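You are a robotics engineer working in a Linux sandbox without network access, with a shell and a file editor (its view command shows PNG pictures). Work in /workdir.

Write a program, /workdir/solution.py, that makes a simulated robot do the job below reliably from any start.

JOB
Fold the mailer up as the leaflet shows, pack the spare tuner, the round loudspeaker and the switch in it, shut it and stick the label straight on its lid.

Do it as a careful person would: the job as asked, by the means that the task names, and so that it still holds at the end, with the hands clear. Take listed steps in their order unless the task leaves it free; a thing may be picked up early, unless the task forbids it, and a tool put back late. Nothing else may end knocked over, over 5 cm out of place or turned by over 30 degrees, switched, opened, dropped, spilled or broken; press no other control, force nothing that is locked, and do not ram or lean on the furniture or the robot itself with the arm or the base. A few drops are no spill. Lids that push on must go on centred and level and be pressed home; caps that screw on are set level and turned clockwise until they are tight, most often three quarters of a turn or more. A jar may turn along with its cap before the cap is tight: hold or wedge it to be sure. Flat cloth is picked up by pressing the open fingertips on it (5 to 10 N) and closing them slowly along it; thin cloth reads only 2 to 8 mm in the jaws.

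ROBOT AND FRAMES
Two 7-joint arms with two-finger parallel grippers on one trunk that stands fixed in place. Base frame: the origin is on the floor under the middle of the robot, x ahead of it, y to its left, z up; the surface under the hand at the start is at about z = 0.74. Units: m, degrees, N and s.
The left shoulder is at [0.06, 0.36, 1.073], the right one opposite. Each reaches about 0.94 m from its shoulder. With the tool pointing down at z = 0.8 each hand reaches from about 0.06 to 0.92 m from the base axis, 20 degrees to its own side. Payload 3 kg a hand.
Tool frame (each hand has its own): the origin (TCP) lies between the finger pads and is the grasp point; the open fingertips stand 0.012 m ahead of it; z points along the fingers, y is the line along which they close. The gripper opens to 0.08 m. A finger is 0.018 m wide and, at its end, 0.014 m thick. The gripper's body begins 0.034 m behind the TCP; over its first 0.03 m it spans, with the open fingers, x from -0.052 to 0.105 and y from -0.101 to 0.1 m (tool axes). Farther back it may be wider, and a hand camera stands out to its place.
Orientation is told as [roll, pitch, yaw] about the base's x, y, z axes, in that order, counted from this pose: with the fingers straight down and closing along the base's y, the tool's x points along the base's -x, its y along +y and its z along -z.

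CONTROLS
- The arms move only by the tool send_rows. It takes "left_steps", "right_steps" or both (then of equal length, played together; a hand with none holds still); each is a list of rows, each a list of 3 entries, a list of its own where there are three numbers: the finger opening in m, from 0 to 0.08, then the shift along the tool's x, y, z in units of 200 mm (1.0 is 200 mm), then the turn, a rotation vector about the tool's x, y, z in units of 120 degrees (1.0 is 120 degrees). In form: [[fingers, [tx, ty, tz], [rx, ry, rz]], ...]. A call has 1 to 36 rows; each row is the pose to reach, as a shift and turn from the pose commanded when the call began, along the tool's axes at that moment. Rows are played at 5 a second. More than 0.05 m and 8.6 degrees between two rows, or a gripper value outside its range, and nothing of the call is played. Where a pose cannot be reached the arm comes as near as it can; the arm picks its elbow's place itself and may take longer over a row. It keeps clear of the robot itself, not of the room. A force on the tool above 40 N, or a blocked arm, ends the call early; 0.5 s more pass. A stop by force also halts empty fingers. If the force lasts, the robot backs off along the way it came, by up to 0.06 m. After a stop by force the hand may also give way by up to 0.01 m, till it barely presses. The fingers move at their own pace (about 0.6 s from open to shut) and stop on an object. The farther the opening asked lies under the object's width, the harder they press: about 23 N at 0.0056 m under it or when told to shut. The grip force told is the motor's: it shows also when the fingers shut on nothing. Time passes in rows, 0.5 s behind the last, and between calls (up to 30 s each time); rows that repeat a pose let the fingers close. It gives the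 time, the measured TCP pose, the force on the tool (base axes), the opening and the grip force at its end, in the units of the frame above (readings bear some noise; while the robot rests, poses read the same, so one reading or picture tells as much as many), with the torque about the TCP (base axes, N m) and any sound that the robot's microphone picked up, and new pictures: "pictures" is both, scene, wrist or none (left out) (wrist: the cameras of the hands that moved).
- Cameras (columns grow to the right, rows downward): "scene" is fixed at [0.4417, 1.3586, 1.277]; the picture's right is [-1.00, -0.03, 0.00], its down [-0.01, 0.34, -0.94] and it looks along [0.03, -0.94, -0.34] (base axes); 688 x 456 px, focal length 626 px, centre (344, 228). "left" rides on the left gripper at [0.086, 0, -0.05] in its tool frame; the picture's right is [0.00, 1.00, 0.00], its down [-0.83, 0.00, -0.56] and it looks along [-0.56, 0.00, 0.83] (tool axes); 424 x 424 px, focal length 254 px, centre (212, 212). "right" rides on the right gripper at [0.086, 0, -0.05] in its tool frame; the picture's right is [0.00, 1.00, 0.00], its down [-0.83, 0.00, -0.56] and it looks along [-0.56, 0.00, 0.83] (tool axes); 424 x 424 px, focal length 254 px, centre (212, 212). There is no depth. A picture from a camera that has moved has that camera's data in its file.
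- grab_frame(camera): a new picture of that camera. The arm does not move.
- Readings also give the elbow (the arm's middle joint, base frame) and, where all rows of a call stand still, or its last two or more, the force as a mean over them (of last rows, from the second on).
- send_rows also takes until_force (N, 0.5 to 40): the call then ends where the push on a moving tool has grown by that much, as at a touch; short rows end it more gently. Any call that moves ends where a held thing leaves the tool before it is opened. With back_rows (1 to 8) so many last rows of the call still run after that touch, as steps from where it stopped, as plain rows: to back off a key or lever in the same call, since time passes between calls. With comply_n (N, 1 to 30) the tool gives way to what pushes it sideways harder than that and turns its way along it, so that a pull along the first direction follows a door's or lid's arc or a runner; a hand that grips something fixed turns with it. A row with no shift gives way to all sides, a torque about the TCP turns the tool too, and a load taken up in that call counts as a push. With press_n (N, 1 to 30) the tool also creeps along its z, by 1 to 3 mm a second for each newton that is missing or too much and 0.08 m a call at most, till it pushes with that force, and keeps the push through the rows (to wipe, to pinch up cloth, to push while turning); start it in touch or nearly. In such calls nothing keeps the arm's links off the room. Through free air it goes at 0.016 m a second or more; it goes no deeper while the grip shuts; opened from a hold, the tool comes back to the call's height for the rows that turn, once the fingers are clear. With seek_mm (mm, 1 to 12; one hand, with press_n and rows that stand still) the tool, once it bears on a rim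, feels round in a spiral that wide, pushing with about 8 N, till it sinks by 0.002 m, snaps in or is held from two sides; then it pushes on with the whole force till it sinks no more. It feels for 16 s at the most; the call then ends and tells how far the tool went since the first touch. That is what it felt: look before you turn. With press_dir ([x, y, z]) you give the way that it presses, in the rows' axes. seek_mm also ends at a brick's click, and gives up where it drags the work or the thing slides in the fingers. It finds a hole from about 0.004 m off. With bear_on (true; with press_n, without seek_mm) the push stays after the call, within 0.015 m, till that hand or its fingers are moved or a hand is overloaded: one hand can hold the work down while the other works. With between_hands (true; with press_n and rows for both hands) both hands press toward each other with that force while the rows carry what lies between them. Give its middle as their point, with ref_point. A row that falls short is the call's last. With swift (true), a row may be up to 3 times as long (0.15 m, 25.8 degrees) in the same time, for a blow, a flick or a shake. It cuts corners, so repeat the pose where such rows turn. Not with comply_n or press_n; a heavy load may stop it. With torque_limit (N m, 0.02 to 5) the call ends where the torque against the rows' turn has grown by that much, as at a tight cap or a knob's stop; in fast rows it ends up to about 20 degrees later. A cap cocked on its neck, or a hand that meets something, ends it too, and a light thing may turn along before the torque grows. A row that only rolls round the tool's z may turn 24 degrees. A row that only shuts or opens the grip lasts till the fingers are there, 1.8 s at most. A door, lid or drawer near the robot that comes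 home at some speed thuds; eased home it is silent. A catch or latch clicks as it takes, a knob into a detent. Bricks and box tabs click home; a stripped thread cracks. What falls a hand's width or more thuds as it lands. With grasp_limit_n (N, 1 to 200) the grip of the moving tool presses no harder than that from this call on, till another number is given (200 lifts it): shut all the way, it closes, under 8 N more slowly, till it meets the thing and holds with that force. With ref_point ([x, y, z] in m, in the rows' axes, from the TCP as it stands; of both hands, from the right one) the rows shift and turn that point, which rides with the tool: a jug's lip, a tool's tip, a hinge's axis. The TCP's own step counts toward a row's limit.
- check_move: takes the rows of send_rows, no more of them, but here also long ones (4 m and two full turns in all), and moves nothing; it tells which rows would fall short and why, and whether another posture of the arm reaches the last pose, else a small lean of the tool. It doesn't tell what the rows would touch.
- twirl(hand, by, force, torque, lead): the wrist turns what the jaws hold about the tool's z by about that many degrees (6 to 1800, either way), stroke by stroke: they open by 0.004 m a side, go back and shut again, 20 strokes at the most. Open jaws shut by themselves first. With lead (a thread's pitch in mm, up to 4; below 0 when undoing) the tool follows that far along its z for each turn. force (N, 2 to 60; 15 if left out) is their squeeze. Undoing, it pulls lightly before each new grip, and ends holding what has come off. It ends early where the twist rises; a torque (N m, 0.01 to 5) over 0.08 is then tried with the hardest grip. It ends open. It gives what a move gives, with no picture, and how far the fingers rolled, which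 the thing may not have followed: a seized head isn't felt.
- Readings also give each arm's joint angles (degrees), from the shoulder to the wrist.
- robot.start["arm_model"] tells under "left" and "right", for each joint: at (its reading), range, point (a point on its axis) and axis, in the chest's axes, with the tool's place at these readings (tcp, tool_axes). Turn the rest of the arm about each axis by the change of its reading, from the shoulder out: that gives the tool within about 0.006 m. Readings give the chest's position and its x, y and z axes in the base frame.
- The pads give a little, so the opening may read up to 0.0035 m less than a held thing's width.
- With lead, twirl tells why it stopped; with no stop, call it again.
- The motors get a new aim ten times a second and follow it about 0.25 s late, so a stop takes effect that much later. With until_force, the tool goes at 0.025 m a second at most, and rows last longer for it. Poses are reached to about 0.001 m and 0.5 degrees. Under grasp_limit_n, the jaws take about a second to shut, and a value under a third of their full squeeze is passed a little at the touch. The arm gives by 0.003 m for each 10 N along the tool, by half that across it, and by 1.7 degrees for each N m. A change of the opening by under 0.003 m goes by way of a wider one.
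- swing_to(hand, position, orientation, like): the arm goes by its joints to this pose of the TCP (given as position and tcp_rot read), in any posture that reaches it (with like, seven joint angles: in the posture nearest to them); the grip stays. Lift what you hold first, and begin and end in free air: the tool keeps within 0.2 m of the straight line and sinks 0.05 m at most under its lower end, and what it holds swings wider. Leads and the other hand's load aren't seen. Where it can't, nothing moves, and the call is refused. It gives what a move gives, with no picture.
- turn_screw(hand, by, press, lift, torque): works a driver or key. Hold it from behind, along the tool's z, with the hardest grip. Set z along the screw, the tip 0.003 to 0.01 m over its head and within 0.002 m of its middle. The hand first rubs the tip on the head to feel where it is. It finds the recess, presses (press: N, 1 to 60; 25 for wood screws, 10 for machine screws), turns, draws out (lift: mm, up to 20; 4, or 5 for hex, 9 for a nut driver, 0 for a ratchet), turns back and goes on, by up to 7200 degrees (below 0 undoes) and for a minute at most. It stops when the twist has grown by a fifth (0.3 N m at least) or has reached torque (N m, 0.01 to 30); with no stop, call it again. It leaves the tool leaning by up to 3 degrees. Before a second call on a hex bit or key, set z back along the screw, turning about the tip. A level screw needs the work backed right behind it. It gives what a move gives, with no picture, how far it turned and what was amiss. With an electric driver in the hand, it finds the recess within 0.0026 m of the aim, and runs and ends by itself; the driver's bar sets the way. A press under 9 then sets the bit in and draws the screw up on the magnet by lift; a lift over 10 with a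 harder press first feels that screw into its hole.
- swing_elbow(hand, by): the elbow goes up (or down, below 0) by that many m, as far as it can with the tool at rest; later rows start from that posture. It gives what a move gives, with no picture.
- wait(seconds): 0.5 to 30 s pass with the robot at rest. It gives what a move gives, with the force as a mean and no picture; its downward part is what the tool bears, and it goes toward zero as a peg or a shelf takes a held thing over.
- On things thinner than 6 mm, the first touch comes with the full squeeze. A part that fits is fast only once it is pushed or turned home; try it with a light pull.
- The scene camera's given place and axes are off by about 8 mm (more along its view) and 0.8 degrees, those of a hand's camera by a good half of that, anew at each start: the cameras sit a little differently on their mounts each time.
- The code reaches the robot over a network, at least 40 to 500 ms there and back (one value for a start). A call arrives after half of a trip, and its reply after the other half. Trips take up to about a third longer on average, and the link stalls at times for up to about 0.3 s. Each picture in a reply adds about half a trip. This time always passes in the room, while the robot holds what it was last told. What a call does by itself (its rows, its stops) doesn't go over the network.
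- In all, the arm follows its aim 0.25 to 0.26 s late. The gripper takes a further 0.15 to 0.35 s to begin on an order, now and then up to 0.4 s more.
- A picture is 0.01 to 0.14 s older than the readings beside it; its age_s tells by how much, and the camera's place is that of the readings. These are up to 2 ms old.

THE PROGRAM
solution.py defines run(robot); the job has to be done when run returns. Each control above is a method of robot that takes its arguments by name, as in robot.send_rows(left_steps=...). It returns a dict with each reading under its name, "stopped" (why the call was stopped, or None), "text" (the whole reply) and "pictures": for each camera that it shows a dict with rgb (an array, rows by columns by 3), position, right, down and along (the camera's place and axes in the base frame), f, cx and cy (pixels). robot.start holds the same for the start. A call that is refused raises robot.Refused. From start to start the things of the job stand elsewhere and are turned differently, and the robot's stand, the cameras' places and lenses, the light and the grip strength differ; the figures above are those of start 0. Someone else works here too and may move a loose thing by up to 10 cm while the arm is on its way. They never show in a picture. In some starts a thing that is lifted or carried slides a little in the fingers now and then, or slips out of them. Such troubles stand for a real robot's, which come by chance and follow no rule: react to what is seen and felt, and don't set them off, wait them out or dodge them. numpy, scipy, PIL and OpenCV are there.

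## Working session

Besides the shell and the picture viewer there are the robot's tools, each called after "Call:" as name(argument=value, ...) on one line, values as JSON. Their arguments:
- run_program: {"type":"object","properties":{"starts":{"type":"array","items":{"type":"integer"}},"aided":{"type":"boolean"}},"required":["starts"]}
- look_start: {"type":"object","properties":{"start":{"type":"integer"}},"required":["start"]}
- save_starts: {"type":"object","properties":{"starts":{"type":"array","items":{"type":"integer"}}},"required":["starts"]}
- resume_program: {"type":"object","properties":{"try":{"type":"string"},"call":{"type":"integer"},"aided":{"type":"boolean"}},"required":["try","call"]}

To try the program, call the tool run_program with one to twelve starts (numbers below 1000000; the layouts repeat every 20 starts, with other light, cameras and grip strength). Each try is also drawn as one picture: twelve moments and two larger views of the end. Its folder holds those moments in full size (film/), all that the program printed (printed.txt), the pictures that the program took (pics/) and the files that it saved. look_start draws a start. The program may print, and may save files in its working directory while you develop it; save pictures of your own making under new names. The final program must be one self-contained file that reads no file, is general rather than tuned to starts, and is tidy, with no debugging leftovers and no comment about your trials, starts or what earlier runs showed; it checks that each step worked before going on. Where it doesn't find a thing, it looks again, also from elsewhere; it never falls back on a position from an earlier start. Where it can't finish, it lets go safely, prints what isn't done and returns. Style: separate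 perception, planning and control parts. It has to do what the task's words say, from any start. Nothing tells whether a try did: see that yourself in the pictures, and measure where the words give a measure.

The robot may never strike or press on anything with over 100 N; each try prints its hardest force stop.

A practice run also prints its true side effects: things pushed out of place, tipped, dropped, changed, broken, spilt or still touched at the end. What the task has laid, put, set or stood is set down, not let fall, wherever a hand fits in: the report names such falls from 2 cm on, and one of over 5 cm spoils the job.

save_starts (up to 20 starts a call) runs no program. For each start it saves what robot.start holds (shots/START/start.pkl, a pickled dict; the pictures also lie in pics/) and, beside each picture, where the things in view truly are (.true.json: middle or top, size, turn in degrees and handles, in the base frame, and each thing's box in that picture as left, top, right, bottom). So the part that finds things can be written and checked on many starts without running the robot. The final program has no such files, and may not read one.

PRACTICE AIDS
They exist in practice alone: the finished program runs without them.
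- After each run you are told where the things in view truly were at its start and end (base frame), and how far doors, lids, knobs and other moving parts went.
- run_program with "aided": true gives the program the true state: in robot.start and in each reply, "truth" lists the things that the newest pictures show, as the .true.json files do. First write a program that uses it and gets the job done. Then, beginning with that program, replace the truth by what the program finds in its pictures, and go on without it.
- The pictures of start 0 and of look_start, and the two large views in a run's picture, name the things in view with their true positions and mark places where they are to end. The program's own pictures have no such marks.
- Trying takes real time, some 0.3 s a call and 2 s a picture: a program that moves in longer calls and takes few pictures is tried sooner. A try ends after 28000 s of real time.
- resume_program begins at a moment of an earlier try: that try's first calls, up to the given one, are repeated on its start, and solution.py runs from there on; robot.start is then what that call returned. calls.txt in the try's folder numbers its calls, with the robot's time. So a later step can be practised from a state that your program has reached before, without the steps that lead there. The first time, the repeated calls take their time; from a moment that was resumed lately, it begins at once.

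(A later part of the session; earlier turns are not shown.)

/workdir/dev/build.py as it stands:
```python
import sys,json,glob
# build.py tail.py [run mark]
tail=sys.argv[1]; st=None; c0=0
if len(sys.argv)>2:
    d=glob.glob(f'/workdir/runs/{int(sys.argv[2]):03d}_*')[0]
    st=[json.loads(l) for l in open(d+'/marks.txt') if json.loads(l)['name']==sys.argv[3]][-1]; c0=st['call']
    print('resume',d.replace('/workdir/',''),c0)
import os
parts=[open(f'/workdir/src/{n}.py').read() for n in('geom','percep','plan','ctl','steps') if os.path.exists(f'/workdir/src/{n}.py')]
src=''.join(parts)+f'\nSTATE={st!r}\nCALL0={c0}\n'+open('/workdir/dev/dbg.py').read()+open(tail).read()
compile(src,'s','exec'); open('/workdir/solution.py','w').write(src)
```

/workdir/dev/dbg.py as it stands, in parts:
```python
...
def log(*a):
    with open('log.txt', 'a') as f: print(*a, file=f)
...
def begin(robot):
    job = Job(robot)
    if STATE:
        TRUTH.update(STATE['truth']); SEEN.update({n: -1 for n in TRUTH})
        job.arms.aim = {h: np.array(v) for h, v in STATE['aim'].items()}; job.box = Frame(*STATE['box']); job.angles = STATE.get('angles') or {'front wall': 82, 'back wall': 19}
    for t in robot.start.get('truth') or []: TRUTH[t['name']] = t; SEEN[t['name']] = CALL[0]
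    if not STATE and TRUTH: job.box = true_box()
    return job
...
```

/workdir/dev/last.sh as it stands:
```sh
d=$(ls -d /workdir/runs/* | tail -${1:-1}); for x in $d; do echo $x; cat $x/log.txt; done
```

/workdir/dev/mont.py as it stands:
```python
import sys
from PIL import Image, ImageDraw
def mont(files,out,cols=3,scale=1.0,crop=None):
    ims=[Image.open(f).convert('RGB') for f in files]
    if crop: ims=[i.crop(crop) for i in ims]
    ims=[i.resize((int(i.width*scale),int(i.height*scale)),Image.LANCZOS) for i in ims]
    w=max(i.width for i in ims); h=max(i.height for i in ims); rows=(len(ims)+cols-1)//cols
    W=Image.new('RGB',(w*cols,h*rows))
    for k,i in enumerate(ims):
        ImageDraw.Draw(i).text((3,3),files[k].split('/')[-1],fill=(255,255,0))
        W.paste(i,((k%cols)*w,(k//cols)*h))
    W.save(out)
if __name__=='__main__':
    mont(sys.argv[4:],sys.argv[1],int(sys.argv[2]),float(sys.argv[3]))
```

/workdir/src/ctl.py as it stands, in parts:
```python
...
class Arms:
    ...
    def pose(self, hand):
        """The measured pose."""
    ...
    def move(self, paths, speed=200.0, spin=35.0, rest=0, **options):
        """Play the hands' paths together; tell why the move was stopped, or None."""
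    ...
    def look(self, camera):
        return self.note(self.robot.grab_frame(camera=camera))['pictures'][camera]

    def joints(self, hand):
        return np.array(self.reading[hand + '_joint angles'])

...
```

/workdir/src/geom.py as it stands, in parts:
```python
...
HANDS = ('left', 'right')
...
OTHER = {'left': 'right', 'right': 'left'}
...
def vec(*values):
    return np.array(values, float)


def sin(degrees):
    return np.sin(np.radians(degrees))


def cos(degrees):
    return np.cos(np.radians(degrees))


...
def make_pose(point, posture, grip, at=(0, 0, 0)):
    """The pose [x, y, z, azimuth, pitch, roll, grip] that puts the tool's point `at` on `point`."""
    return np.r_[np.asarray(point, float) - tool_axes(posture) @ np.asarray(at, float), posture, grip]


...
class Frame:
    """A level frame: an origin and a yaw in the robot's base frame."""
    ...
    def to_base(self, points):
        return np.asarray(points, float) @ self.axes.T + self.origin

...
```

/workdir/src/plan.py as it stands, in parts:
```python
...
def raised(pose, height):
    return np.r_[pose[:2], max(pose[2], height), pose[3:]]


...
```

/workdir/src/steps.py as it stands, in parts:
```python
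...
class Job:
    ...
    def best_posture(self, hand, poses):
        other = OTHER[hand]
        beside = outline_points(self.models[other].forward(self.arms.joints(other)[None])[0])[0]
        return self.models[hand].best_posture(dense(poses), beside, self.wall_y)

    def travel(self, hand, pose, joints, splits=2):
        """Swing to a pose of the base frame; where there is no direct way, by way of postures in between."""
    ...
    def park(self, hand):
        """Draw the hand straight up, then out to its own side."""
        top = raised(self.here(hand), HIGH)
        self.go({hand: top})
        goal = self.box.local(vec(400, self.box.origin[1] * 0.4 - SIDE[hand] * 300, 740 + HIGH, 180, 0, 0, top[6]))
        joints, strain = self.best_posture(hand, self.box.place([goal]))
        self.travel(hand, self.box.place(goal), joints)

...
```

View /workdir/view/m.png

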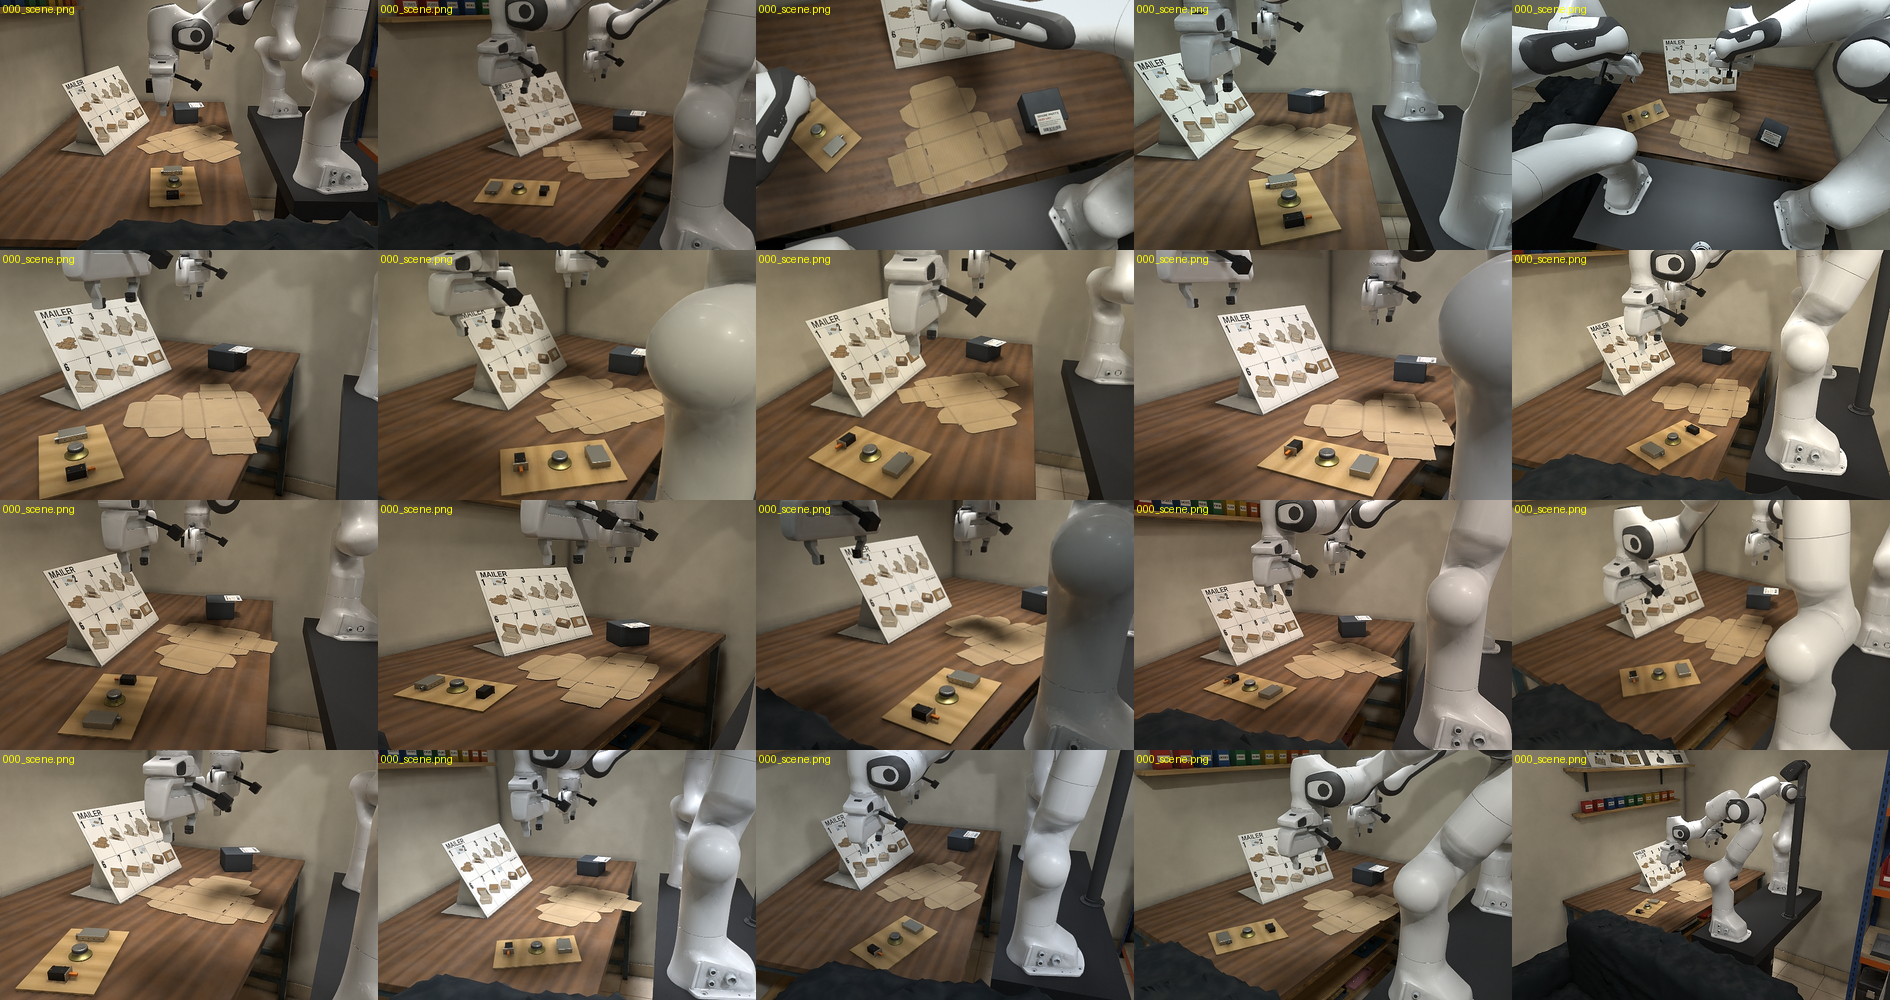

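```bash
cd /workdir; cat >> src/plan.py <<'E'


def view_pose(target, distance, posture):
    """The hand's camera looks at the target with the part of its picture that the fingers leave free."""
    return make_pose(target, posture, 80, vec(86, 0, -50) + distance * vec(-sin(22), 0, cos(22)))
E
cat > dev/t2.py <<'E'
def run(robot):
    job = begin(robot); A = job.arms; job.wall_y = -520
    M = job.box; job.box = Frame((0, 0, 740), 0); meta = []
    def view(h, target, d, posture):
        p = view_pose(vec(*target[:2], 740), d, posture)
        q, s = job.best_posture(h, [p])
        if s > 3: log('strain', h, posture, s, job.models[h].worst)
        job.travel(h, p, q)
        pic = A.look(h)
        meta.append(dict(call=CALL[0], hand=h, pose=A.pose(h).tolist(), joints={k: A.joints(k).tolist() for k in HANDS}, age=pic.get('age_s')))
    try:
        A.move({h: raised(A.aim[h], 1090) for h in HANDS})
        c = M.to_base((0, 40, 0))
        view('left', (430, 360), 480, (180, -10, 0))
        view('right', (430, -400), 500, (180, -10, 18))
        view('left', (700, 330), 500, (180, -8, 0))
        view('right', (700, -380), 520, (180, -8, 18))
        for h in HANDS:
            job.park(OTHER[h])
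            view(h, c, 430, (180, -22, 0))
            view(h, c, 400, (90 if h == 'left' else 270, -5, 0))
            view(h, c, 430, (0, -22, 0))
    except Trouble as e:
        log('TROUBLE', e)
    json.dump(dict(views=meta, truth=TRUTH, box=[M.origin.tolist(), M.yaw]), open('meta.json', 'w'))
E
sed -i 's/goal = self.box.local(vec(400, self.box.origin\[1\] \* 0.4 - SIDE\[hand\] \* 300/goal = self.box.local(vec(400, self.box.origin[1] * 0.4 - SIDE[hand] * 300/' src/steps.py
python dev/build.py dev/t2.py
```

```text
(no output)
```

Call:
run_program(starts=[0,2,8,11], aided=true)

```text
start 0: the program ran to its end; ended at 34 s after 25 calls; force stops 0; side effects: none; picture: runs/059_start0/film.png
truly, at the start (base frame, m): mailer middle [0.497, 0.007, 0.741], turned 40.0 degrees; spare tuner middle [0.531, 0.332, 0.753], turned -83.0 degrees; mailer inside top [0.495, 0.01, 0.743], turned 40.0 degrees; round loudspeaker middle [0.517, 0.411, 0.757], turned -173.0 degrees; switch middle [0.507, 0.491, 0.755], turned -173.0 degrees; label middle [0.452, -0.247, 0.815], turned -80.0 degrees; order board middle [0.517, 0.411, 0.743], turned -173.0 degrees; mailer left outer wall middle [0.405, -0.071, 0.741], turned to -0.0 degrees (shut 90.0, open 0.0); mailer left wall top middle [0.382, -0.091, 0.741], turned to 0.0 degrees (shut 90.0, open 0.0); mailer left back ear middle [0.359, -0.006, 0.741], turned to 0.0 degrees (shut 90.0, open 0.0); mailer left inner wall middle [0.359, -0.111, 0.741], turned to 0.0 degrees (shut 90.0, open 0.0); mailer left front ear middle [0.463, -0.127, 0.741], turned to -0.0 degrees (shut 90.0, open 0.0); mailer right lid wing middle [0.47, 0.196, 0.741], turned to 0.0 degrees (shut 90.0, open 0.0);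 mailer back wall middle [0.445, 0.069, 0.741], turned to -0.0 degrees (shut 90.0, open 0.0); mailer front wall middle [0.55, -0.054, 0.741], turned to 0.0 degrees (shut 90.0, open 0.0); mailer left lid wing middle [0.315, 0.064, 0.741], turned to 0.0 degrees (shut 90.0, open 0.0)
truly, at the end (base frame, m): mailer middle [0.497, 0.007, 0.741], turned 40.0 degrees; spare tuner middle [0.531, 0.332, 0.753], turned -83.0 degrees; mailer inside top [0.495, 0.01, 0.743], turned 40.0 degrees; round loudspeaker middle [0.517, 0.411, 0.757], turned -173.0 degrees; switch middle [0.507, 0.491, 0.755], turned -173.0 degrees; label middle [0.452, -0.247, 0.815], turned -80.0 degrees; mailer right lid wing middle [0.47, 0.196, 0.741], turned to 0.0 degrees (shut 90.0, open 0.0); mailer tuck flap middle [0.344, 0.187, 0.741], turned to -0.0 degrees (shut 90.0, open 0.0); order board middle [0.517, 0.411, 0.743], turned -173.0 degrees; mailer lid middle [0.393, 0.129, 0.741], turned to -0.0 degrees (shut 90.0, open 0.0); mailer right back ear middle [0.532, 0.141, 0.741], turned to 0.0 degrees (shut 90.0, open 0.0); mailer back wall middle [0.445, 0.069, 0.741], turned to -0.0 degrees (shut 90.0, open 0.0); mailer left back ear middle [0.359, -0.006, 0.741], turned to 0.0 degrees (shut 90.0, open 0.0); mailer left lid wing middle [0.315, 0.064, 0.741], turned to 0.0 degrees (shut 90.0, open 0.0); mailer left outer wall middle [0.405, -0.071, 0.741], turned to -0.0 degrees (shut 90.0, open 0.0); mailer left wall top middle [0.382, -0.091, 0.741], turned to 0.0 degrees (shut 90.0, open 0.0)
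truly, parts that move: mailer left outer wall turns from 90 (shut) to 0 (open) degrees: -0 at the start, -0 to -0 on the way, -0 at the end; mailer left wall top turns from 90 (shut) to 0 (open) degrees: 0 at the start, 0 to 0 on the way, 0 at the end; mailer left back ear turns from 90 (shut) to 0 (open) degrees: 0 at the start, 0 to 0 on the way, 0 at the end; mailer left inner wall turns from 90 (shut) to 0 (open) degrees: 0 at the start, 0 to 0 on the way, 0 at the end; mailer left front ear turns from 90 (shut) to 0 (open) degrees: -0 at the start, -0 to -0 on the way, -0 at the end; mailer right lid wing turns from 90 (shut) to 0 (open) degrees: 0 at the start, 0 to 0 on the way, 0 at the end; mailer back wall turns from 90 (shut) to 0 (open) degrees: -0 at the start, -0 to -0 on the way, -0 at the end; mailer front wall turns from 90 (shut) to 0 (open) degrees: 0 at the start, 0 to 0 on the way, 0 at the end

start 2: the program ran to its end; ended at 39 s after 25 calls; force stops 0; side effects: none; picture: runs/059_start2/film.png
truly, at the start (base frame, m): mailer middle [0.314, -0.048, 0.741], turned -85.0 degrees; spare tuner middle [0.418, 0.311, 0.753], turned -145.0 degrees; mailer inside top [0.318, -0.048, 0.743], turned -85.0 degrees; round loudspeaker middle [0.481, 0.36, 0.757], turned 125.0 degrees; switch middle [0.546, 0.406, 0.755], turned 125.0 degrees; label middle [0.317, -0.341, 0.815], turned -92.0 degrees; order board middle [0.481, 0.36, 0.743], turned 125.0 degrees; mailer leaflet middle [0.733, -0.134, 0.873], turned -92.0 degrees; mailer right lid wing middle [0.484, -0.135, 0.741], turned to 0.0 degrees (shut 90.0, open 0.0); mailer tuck flap middle [0.549, -0.027, 0.741], turned to -0.0 degrees (shut 90.0, open 0.0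); mailer lid middle [0.473, -0.034, 0.741], turned to -0.0 degrees (shut 90.0, open 0.0); mailer right back ear middle [0.403, -0.154, 0.741], turned to 0.0 degrees (shut 90.0, open 0.0); mailer back wall middle [0.395, -0.041, 0.741], turned to -0.0 degrees (shut 90.0, open 0.0); mailer left inner wall middle [0.297, 0.133, 0.741], turned to 0.0 degrees (shut 90.0, open 0.0); mailer left lid wing middle [0.465, 0.068, 0.741], turned to 0.0 degrees (shut 90.0, open 0.0); mailer right outer wall middle [0.325, -0.169, 0.741], turned to -0.0 degrees (shut 90.0, open 0.0)
truly, at the end (base frame, m): mailer middle [0.314, -0.048, 0.741], turned -85.0 degrees; spare tuner middle [0.418, 0.311, 0.753], turned -145.0 degrees; mailer inside top [0.318, -0.048, 0.743], turned -85.0 degrees; label middle [0.317, -0.341, 0.815], turned -92.0 degrees; order board middle [0.481, 0.36, 0.743], turned 125.0 degrees; mailer left inner wall middle [0.297, 0.133, 0.741], turned to 0.0 degrees (shut 90.0, open 0.0); mailer front wall middle [0.233, -0.055, 0.741], turned to 0.0 degrees (shut 90.0, open 0.0); mailer left wall top middle [0.3, 0.103, 0.741], turned to 0.0 degrees (shut 90.0, open 0.0); mailer back wall middle [0.395, -0.041, 0.741], turned to -0.0 degrees (shut 90.0, open 0.0); mailer left back ear middle [0.383, 0.072, 0.741], turned to 0.0 degrees (shut 90.0, open 0.0); mailer left outer wall middle [0.303, 0.072, 0.741], turned to -0.0 degrees (shut 90.0, open 0.0); mailer left front ear middle [0.224, 0.057, 0.741], turned to -0.0 degrees (shut 90.0, open 0.0); mailer left lid wing middle [0.465, 0.068, 0.741], turned to 0.0 degrees (shut 90.0, open 0.0); mailer right outer wall middle [0.325, -0.169, 0.741], turned to -0.0 degrees (shut 90.0, open 0.0); mailer right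 front ear middle [0.245, -0.168, 0.741], turned to -0.0 degrees (shut 90.0, open 0.0); mailer right back ear middle [0.403, -0.154, 0.741], turned to 0.0 degrees (shut 90.0, open 0.0)
truly, parts that move: mailer right lid wing turns from 90 (shut) to 0 (open) degrees: 0 at the start, 0 to 0 on the way, 0 at the end; mailer tuck flap turns from 90 (shut) to 0 (open) degrees: -0 at the start, -0 to -0 on the way, -0 at the end; mailer lid turns from 90 (shut) to 0 (open) degrees: -0 at the start, -0 to -0 on the way, -0 at the end; mailer right back ear turns from 90 (shut) to 0 (open) degrees: 0 at the start, 0 to 0 on the way, 0 at the end; mailer back wall turns from 90 (shut) to 0 (open) degrees: -0 at the start, -0 to -0 on the way, -0 at the end; mailer left inner wall turns from 90 (shut) to 0 (open) degrees: 0 at the start, 0 to 0 on the way, 0 at the end; mailer left lid wing turns from 90 (shut) to 0 (open) degrees: 0 at the start, 0 to 0 on the way, 0 at the end; mailer right outer wall turns from 90 (shut) to 0 (open) degrees: -0 at the start, -0 to -0 on the way, -0 at the end

start 8: the program ran to its end; ended at 33 s after 25 calls; force stops 0; side effects: none; picture: runs/059_start8/film.png
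truly, at the start (base frame, m): mailer middle [0.352, -0.083, 0.741], turned -62.0 degrees; spare tuner middle [0.314, 0.198, 0.753], turned -169.0 degrees; mailer inside top [0.356, -0.082, 0.743], turned -62.0 degrees; round loudspeaker middle [0.392, 0.218, 0.757], turned 101.0 degrees; switch middle [0.47, 0.233, 0.755], turned 101.0 degrees; label middle [0.439, -0.483, 0.815], turned -73.0 degrees; mailer right back ear middle [0.475, -0.147, 0.741], turned to 0.0 degrees (shut 90.0, open 0.0); mailer right wall top middle [0.423, -0.218, 0.741], turned to 0.0 degrees (shut 90.0, open 0.0); mailer right inner wall middle [0.437, -0.245, 0.741], turned to 0.0 degrees (shut 90.0, open 0.0); mailer right outer wall middle [0.408, -0.191, 0.741], turned to -0.0 degrees (shut 90.0, open 0.0); mailer right lid wing middle [0.542, -0.099, 0.741], turned to 0.0 degrees (shut 90.0, open 0.0); mailer right front ear middle [0.334, -0.221, 0.741], turned to -0.0 degrees (shut 90.0, open 0.0); mailer back wall middle [0.424, -0.046, 0.741], turned to -0.0 degrees (shut 90.0, open 0.0); mailer lid middle [0.494, -0.009, 0.741], turned to -0.0 degrees (shut 90.0, open 0.0); mailer front wall middle [0.281, -0.121, 0.741], turned to 0.0 degrees (shut 90.0, open 0.0); mailer tuck flap middle [0.561, 0.026, 0.741], turned to -0.0 degrees (shut 90.0, open 0.0)
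truly, at the end (base frame, m): mailer middle [0.352, -0.083, 0.741], turned -62.0 degrees; spare tuner middle [0.314, 0.198, 0.753], turned -169.0 degrees; mailer inside top [0.356, -0.082, 0.743], turned -62.0 degrees; round loudspeaker middle [0.392, 0.218, 0.757], turned 101.0 degrees; switch middle [0.47, 0.233, 0.755], turned 101.0 degrees; label middle [0.439, -0.483, 0.815], turned -73.0 degrees; order board middle [0.392, 0.218, 0.743], turned 101.0 degrees; mailer front wall middle [0.281, -0.121, 0.741], turned to 0.0 degrees (shut 90.0, open 0.0); mailer left lid wing middle [0.448, 0.082, 0.741], turned to 0.0 degrees (shut 90.0, open 0.0); mailer left outer wall middle [0.296, 0.024, 0.741], turned to -0.0 degrees (shut 90.0, open 0.0); mailer back wall middle [0.424, -0.046, 0.741], turned to -0.0 degrees (shut 90.0, open 0.0); mailer left front ear middle [0.229, -0.02, 0.741], turned to -0.0 degrees (shut 90.0, open 0.0); mailer left wall top middle [0.282, 0.051, 0.741], turned to 0.0 degrees (shut 90.0, open 0.0); mailer left back ear middle [0.37, 0.054, 0.741], turned to 0.0 degrees (shut 90.0, open 0.0); mailer right outer wall middle [0.408, -0.191, 0.741], turned to -0.0 degrees (shut 90.0, open 0.0); mailer left inner wall middle [0.268, 0.078, 0.741], turned to 0.0 degrees (shut 90.0, open 0.0)
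truly, parts that move: mailer right back ear turns from 90 (shut) to 0 (open) degrees: 0 at the start, 0 to 0 on the way, 0 at the end; mailer right wall top turns from 90 (shut) to 0 (open) degrees: 0 at the start, 0 to 0 on the way, 0 at the end; mailer right inner wall turns from 90 (shut) to 0 (open) degrees: 0 at the start, 0 to 0 on the way, 0 at the end; mailer right outer wall turns from 90 (shut) to 0 (open) degrees: -0 at the start, -0 to -0 on the way, -0 at the end; mailer right lid wing turns from 90 (shut) to 0 (open) degrees: 0 at the start, 0 to 0 on the way, 0 at the end; mailer right front ear turns from 90 (shut) to 0 (open) degrees: -0 at the start, -0 to -0 on the way, -0 at the end; mailer back wall turns from 90 (shut) to 0 (open) degrees: -0 at the start, -0 to -0 on the way, -0 at the end; mailer lid turns from 90 (shut) to 0 (open) degrees: -0 at the start, -0 to -0 on the way, -0 at the end

start 11: the program ran to its end; ended at 30 s after 24 calls; force stops 0; side effects: none; picture: runs/059_start11/film.png
truly, at the start (base frame, m): mailer middle [0.476, 0.173, 0.741], turned -80.0 degrees; spare tuner middle [0.786, 0.52, 0.753], turned 16.0 degrees; mailer inside top [0.48, 0.174, 0.743], turned -80.0 degrees; round loudspeaker middle [0.71, 0.493, 0.757], turned -74.0 degrees; switch middle [0.634, 0.469, 0.755], turned -74.0 degrees; label middle [0.557, -0.14, 0.815], turned -122.0 degrees; mailer right wall top middle [0.503, 0.023, 0.741], turned to 0.0 degrees (shut 90.0, open 0.0); mailer right outer wall middle [0.498, 0.054, 0.741], turned to -0.0 degrees (shut 90.0, open 0.0); mailer right inner wall middle [0.508, -0.006, 0.741], turned to 0.0 degrees (shut 90.0, open 0.0); mailer right back ear middle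 [0.575, 0.075, 0.741], turned to 0.0 degrees (shut 90.0, open 0.0); mailer left inner wall middle [0.444, 0.352, 0.741], turned to 0.0 degrees (shut 90.0, open 0.0); mailer left wall top middle [0.45, 0.322, 0.741], turned to 0.0 degrees (shut 90.0, open 0.0); mailer right front ear middle [0.418, 0.047, 0.741], turned to -0.0 degrees (shut 90.0, open 0.0); mailer right lid wing middle [0.653, 0.101, 0.741], turned to 0.0 degrees (shut 90.0, open 0.0); mailer left outer wall middle [0.455, 0.292, 0.741], turned to -0.0 degrees (shut 90.0, open 0.0); label feeder middle [0.599, -0.167, 0.777], turned -122.0 degrees
truly, at the end (base frame, m): mailer middle [0.476, 0.173, 0.741], turned -80.0 degrees; spare tuner middle [0.786, 0.52, 0.753], turned 16.0 degrees; mailer inside top [0.48, 0.174, 0.743], turned -80.0 degrees; round loudspeaker middle [0.71, 0.493, 0.757], turned -74.0 degrees; switch middle [0.634, 0.469, 0.755], turned -74.0 degrees; label middle [0.557, -0.14, 0.815], turned -122.0 degrees; mailer left front ear middle [0.378, 0.27, 0.741], turned to -0.0 degrees (shut 90.0, open 0.0); mailer left wall top middle [0.45, 0.322, 0.741], turned to 0.0 degrees (shut 90.0, open 0.0); mailer left outer wall middle [0.455, 0.292, 0.741], turned to -0.0 degrees (shut 90.0, open 0.0); mailer left inner wall middle [0.444, 0.352, 0.741], turned to 0.0 degrees (shut 90.0, open 0.0); mailer left back ear middle [0.535, 0.298, 0.741], turned to 0.0 degrees (shut 90.0, open 0.0); mailer front wall middle [0.397, 0.159, 0.741], turned to 0.0 degrees (shut 90.0, open 0.0); mailer back wall middle [0.556, 0.187, 0.741], turned to -0.0 degrees (shut 90.0, open 0.0); mailer left lid wing middle [0.617, 0.301, 0.741], turned to 0.0 degrees (shut 90.0, open 0.0); mailer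 right wall top middle [0.503, 0.023, 0.741], turned to 0.0 degrees (shut 90.0, open 0.0); mailer right outer wall middle [0.498, 0.054, 0.741], turned to -0.0 degrees (shut 90.0, open 0.0)
truly, parts that move: mailer right wall top turns from 90 (shut) to 0 (open) degrees: 0 at the start, 0 to 0 on the way, 0 at the end; mailer right outer wall turns from 90 (shut) to 0 (open) degrees: -0 at the start, -0 to -0 on the way, -0 at the end; mailer right inner wall turns from 90 (shut) to 0 (open) degrees: 0 at the start, 0 to 0 on the way, 0 at the end; mailer right back ear turns from 90 (shut) to 0 (open) degrees: 0 at the start, 0 to 0 on the way, 0 at the end; mailer left inner wall turns from 90 (shut) to 0 (open) degrees: 0 at the start, 0 to 0 on the way, 0 at the end; mailer left wall top turns from 90 (shut) to 0 (open) degrees: 0 at the start, 0 to 0 on the way, 0 at the end; mailer right front ear turns from 90 (shut) to 0 (open) degrees: -0 at the start, -0 to -0 on the way, -0 at the end; mailer right lid wing turns from 90 (shut) to 0 (open) degrees: 0 at the start, 0 to 0 on the way, 0 at the end
```

```bash
cd /workdir; sh dev/last.sh 4 | cut -c1-200; ls runs/059_start0/pics | head -40 | tr '\n' ' '; cat $(ls runs/059_start0/pics/*left.json | tail -1); python dev/mont.py view/m.png 10 0.45 $(for s in 0 2 8 11; do ls runs/059_start$s/pics/*.png | grep -v 000_; done)
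```

```text
/workdir/runs/059_start0
/workdir/runs/059_start11
strain right (180, -22, 0) 12.639848151168477 [ 0.4  0.8  0.1  0.   0.1  0.9  0.  10.3]
   split right
   split right
TROUBLE the right arm finds no way
/workdir/runs/059_start2
/workdir/runs/059_start8
000_left.json 000_left.png 000_right.json 000_right.png 000_scene.json 000_scene.png 003_left.json 003_left.png 005_right.json 005_right.png 008_left.json 008_left.png 010_right.json 010_right.png 015_left.json 015_left.png 017_left.json 017_left.png 020_left.json 020_left.png 025_right.json 025_right.png 027_right.json 027_right.png 030_right.json 030_right.png {"position": [0.471, 0.0372, 1.1696], "right": [-0.0011, -1.0, -0.0], "down": [-0.9781, 0.001, 0.2081], "along": [-0.2081, 0.0002, -0.9781], "f": 254.5, "cx": 212.0, "cy": 212.0, "age_s": 0.023}cat: /workdir/runs/059_start0/log.txt: No such file or directory
cat: /workdir/runs/059_start2/log.txt: No such file or directory
cat: /workdir/runs/059_start8/log.txt: No such file or directory
```

View /workdir/view/m.png

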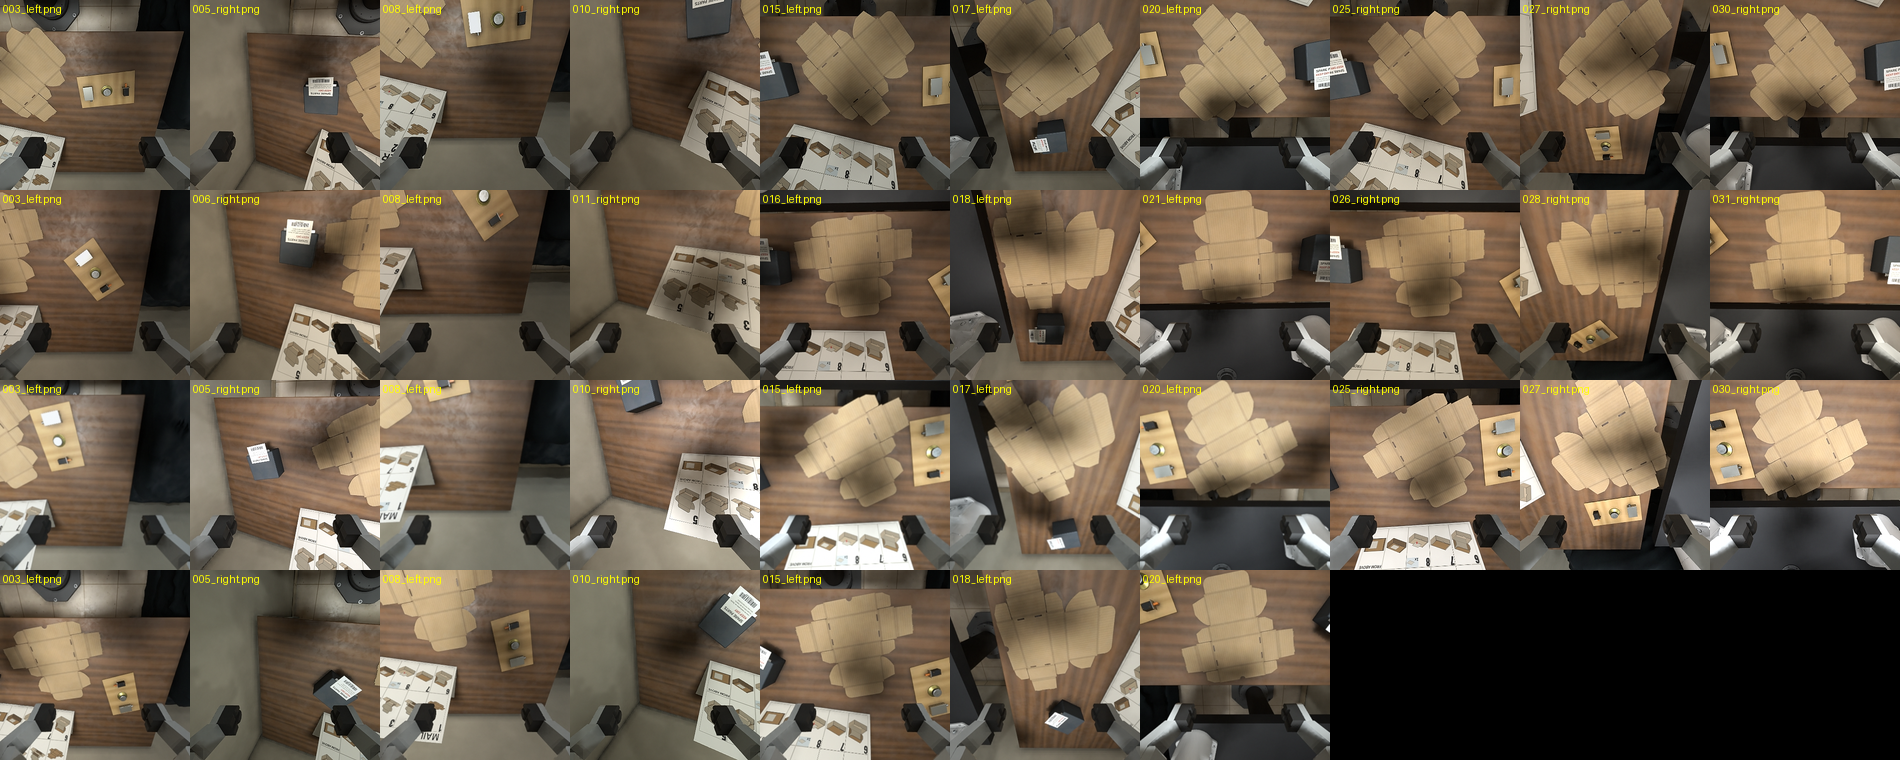

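```bash
cd /workdir; ls; wc -l src/*.py dev/*.py; cat src/geom.py
```

```text
dev
pics
runs
shots
solution.py
src
start0
view
  113 src/ctl.py
  155 src/geom.py
  215 src/plan.py
  434 src/steps.py
   11 dev/build.py
   56 dev/clear.py
   69 dev/dbg.py
   46 dev/dry.py
   19 dev/hinges.py
  116 dev/lib.py
   24 dev/maps.py
    3 dev/matplotlib_free.py
    4 dev/mk.py
   14 dev/mont.py
   22 dev/rect.py
   11 dev/summ.py
   11 dev/t1.py
   25 dev/t2.py
   33 dev/x0.py
   23 dev/x1.py
   54 dev/x2.py
   36 dev/x3.py
   47 dev/x4.py
   35 dev/x5.py
   14 dev/x6.py
   20 dev/x7.py
   19 dev/x8.py
 1629 total
import re

import cv2
import numpy as np
from scipy import ndimage, optimize
from scipy.spatial.transform import Rotation

HANDS = ('left', 'right')
SIDE = {'left': -1, 'right': 1}
OTHER = {'left': 'right', 'right': 'left'}
SHOULDER = {'left': (60.0, 360.0), 'right': (60.0, -360.0)}
FLIP = np.diag([1.0, -1.0, -1.0])


def vec(*values):
    return np.array(values, float)


def sin(degrees):
    return np.sin(np.radians(degrees))


def cos(degrees):
    return np.cos(np.radians(degrees))


def bearing(v):
    return np.degrees(np.arctan2(v[1], v[0]))


def wrap(angle, middle=0.0, period=360.0):
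    """The angle, shifted by whole periods to lie nearest to middle."""
    return (angle - middle + period / 2) % period - period / 2 + middle


def span(first, last, step):
    """Evenly spaced values from first to last, at most step apart."""
    return np.linspace(first, last, max(1, int(np.ceil(abs(last - first) / step))) + 1)


def turn(axis, degrees):
    return Rotation.from_rotvec(np.asarray(axis, float) * np.radians(degrees)).as_matrix()


def yaw_matrix(degrees):
    return turn((0, 0, 1), degrees)


def tool_axes(posture):
    """Tool axes for (azimuth of the camera's side, pitch towards that side, roll)."""
    return Rotation.from_euler('ZYX', posture, degrees=True).as_matrix() @ FLIP


def posture_of(axes):
    return Rotation.from_matrix(axes @ FLIP).as_euler('ZYX', degrees=True)


def make_pose(point, posture, grip, at=(0, 0, 0)):
    """The pose [x, y, z, azimuth, pitch, roll, grip] that puts the tool's point `at` on `point`."""
    return np.r_[np.asarray(point, float) - tool_axes(posture) @ np.asarray(at, float), posture, grip]


def shifted(pose, x=0.0, y=0.0, z=0.0, grip=None):
    pose = pose + vec(x, y, z, 0, 0, 0, 0)
    if grip is not None:
        pose[..., 6] = grip
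    return pose


def swung(pose, pivot, axis, degrees):
    """The pose, turned about an axis through the pivot."""
    rotation = turn(axis, degrees)
    return np.r_[pivot + rotation @ (pose[:3] - pivot), posture_of(rotation @ tool_axes(pose[3:6])), pose[6]]


class Frame:
    """A level frame: an origin and a yaw in the robot's base frame."""

    def __init__(self, origin, yaw):
        self.origin, self.yaw = np.array(origin, float), float(yaw)
        self.axes = yaw_matrix(yaw)

    def to_base(self, points):
        return np.asarray(points, float) @ self.axes.T + self.origin

    def to_local(self, points):
        return (np.asarray(points, float) - self.origin) @ self.axes

    def place(self, poses):
        """Poses of this frame as poses of the base frame."""
        poses = np.array(poses, float)
        poses[..., :3] = self.to_base(poses[..., :3])
        poses[..., 3] += self.yaw
        return poses

    def local(self, pose):
        return np.r_[self.to_local(pose[:3]), pose[3] - self.yaw, pose[4:]]


# The blank lies in its own frame: origin under the middle of the base, y towards the lid.
CARD = 3.0
BASE_X, BASE_Y, WALL, EAR_X, TOP, INNER = 93.2, 53.5, 55.0, 90.0, 6.9, 52.0
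LID_Y, TUCK_Y, TUCK, WING_X = 108.5, 212.0, 48.0, 82.0


def mirrored(half):
    return half + [(-x, y) for x, y in reversed(half)]


def panel_table():
    """Per panel: its parent, a point of its crease, the way it extends, and its flat outline."""
    ear = [(90, 55.3), (134.5, 55.3), (138, 59), (138, 89), (114, 104.5), (90, 106)]
    panels = {
        'base': (None, (0, 0), (0, 1), mirrored([(93.2, -53.5), (93.2, 53.5)])),
        'front wall': ('base', (0, -53.5), (0, -1),
                       mirrored([(0, -97), (8, -100), (11, -108), (90, -108), (90, -53.5)])),
        'back wall': ('base', (0, 53.5), (0, 1), mirrored([(90, 53.5), (90, 108.5)])),
        'lid': ('back wall', (0, 108.5), (0, 1), mirrored([(82, 108.5), (82, 212)])),
        'tuck flap': ('lid', (0, 212), (0, 1),
                      mirrored([(77.5, 212), (77.5, 238), (74.5, 249), (66.5, 257), (55.5, 260)])),
    }
    for name, s in SIDE.items():
        side = {
            'front ear': ('front wall', 90, [(x, -y) for x, y in ear]),
            'back ear': ('back wall', 90, ear),
            'outer wall': ('base', 93.2, [(93.2, -54), (148.2, -54), (148.2, 54), (93.2, 54)]),
            'wall top': (name + ' outer wall', 148.2, [(148.2, -54), (155.1, -54), (155.1, 54), (148.2, 54)]),
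            'inner wall': (name + ' wall top', 155.1,
                           [(155.1, -50), (207, -47.5), (207, -37), (210, -36), (210, -19), (207, -18),
                            (207, 18), (210, 19), (210, 36), (207, 37), (207, 47.5), (155.1, 50)]),
            'lid wing': ('lid', 82, [(82, 112), (90, 113), (97, 116), (104, 122), (112, 131),
                                     (126, 154), (126, 189), (82, 205)]),
        }
        for part, (parent, crease, outline) in side.items():
            panels[f'{name} {part}'] = (parent, (s * crease, 0), (s, 0), [(s * x, y) for x, y in outline])
    return panels


PANELS = panel_table()


def panel_motion(name, angles):
    """Rotation and shift that take a panel from the flat blank to where these crease angles put it."""
    parent, crease, outward, _ = PANELS[name]
    if parent is None:
        return np.eye(3), np.zeros(3)
    rotation, shift = panel_motion(parent, angles)
    own = turn((outward[1], -outward[0], 0), angles.get(name, 0.0))
    pivot = vec(*crease, CARD / 2)
    return rotation @ own, shift + rotation @ (pivot - own @ pivot)


def panel_points(name, angles, flat):
    rotation, shift = panel_motion(name, angles)
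    return np.asarray(flat, float) @ rotation.T + shift
```

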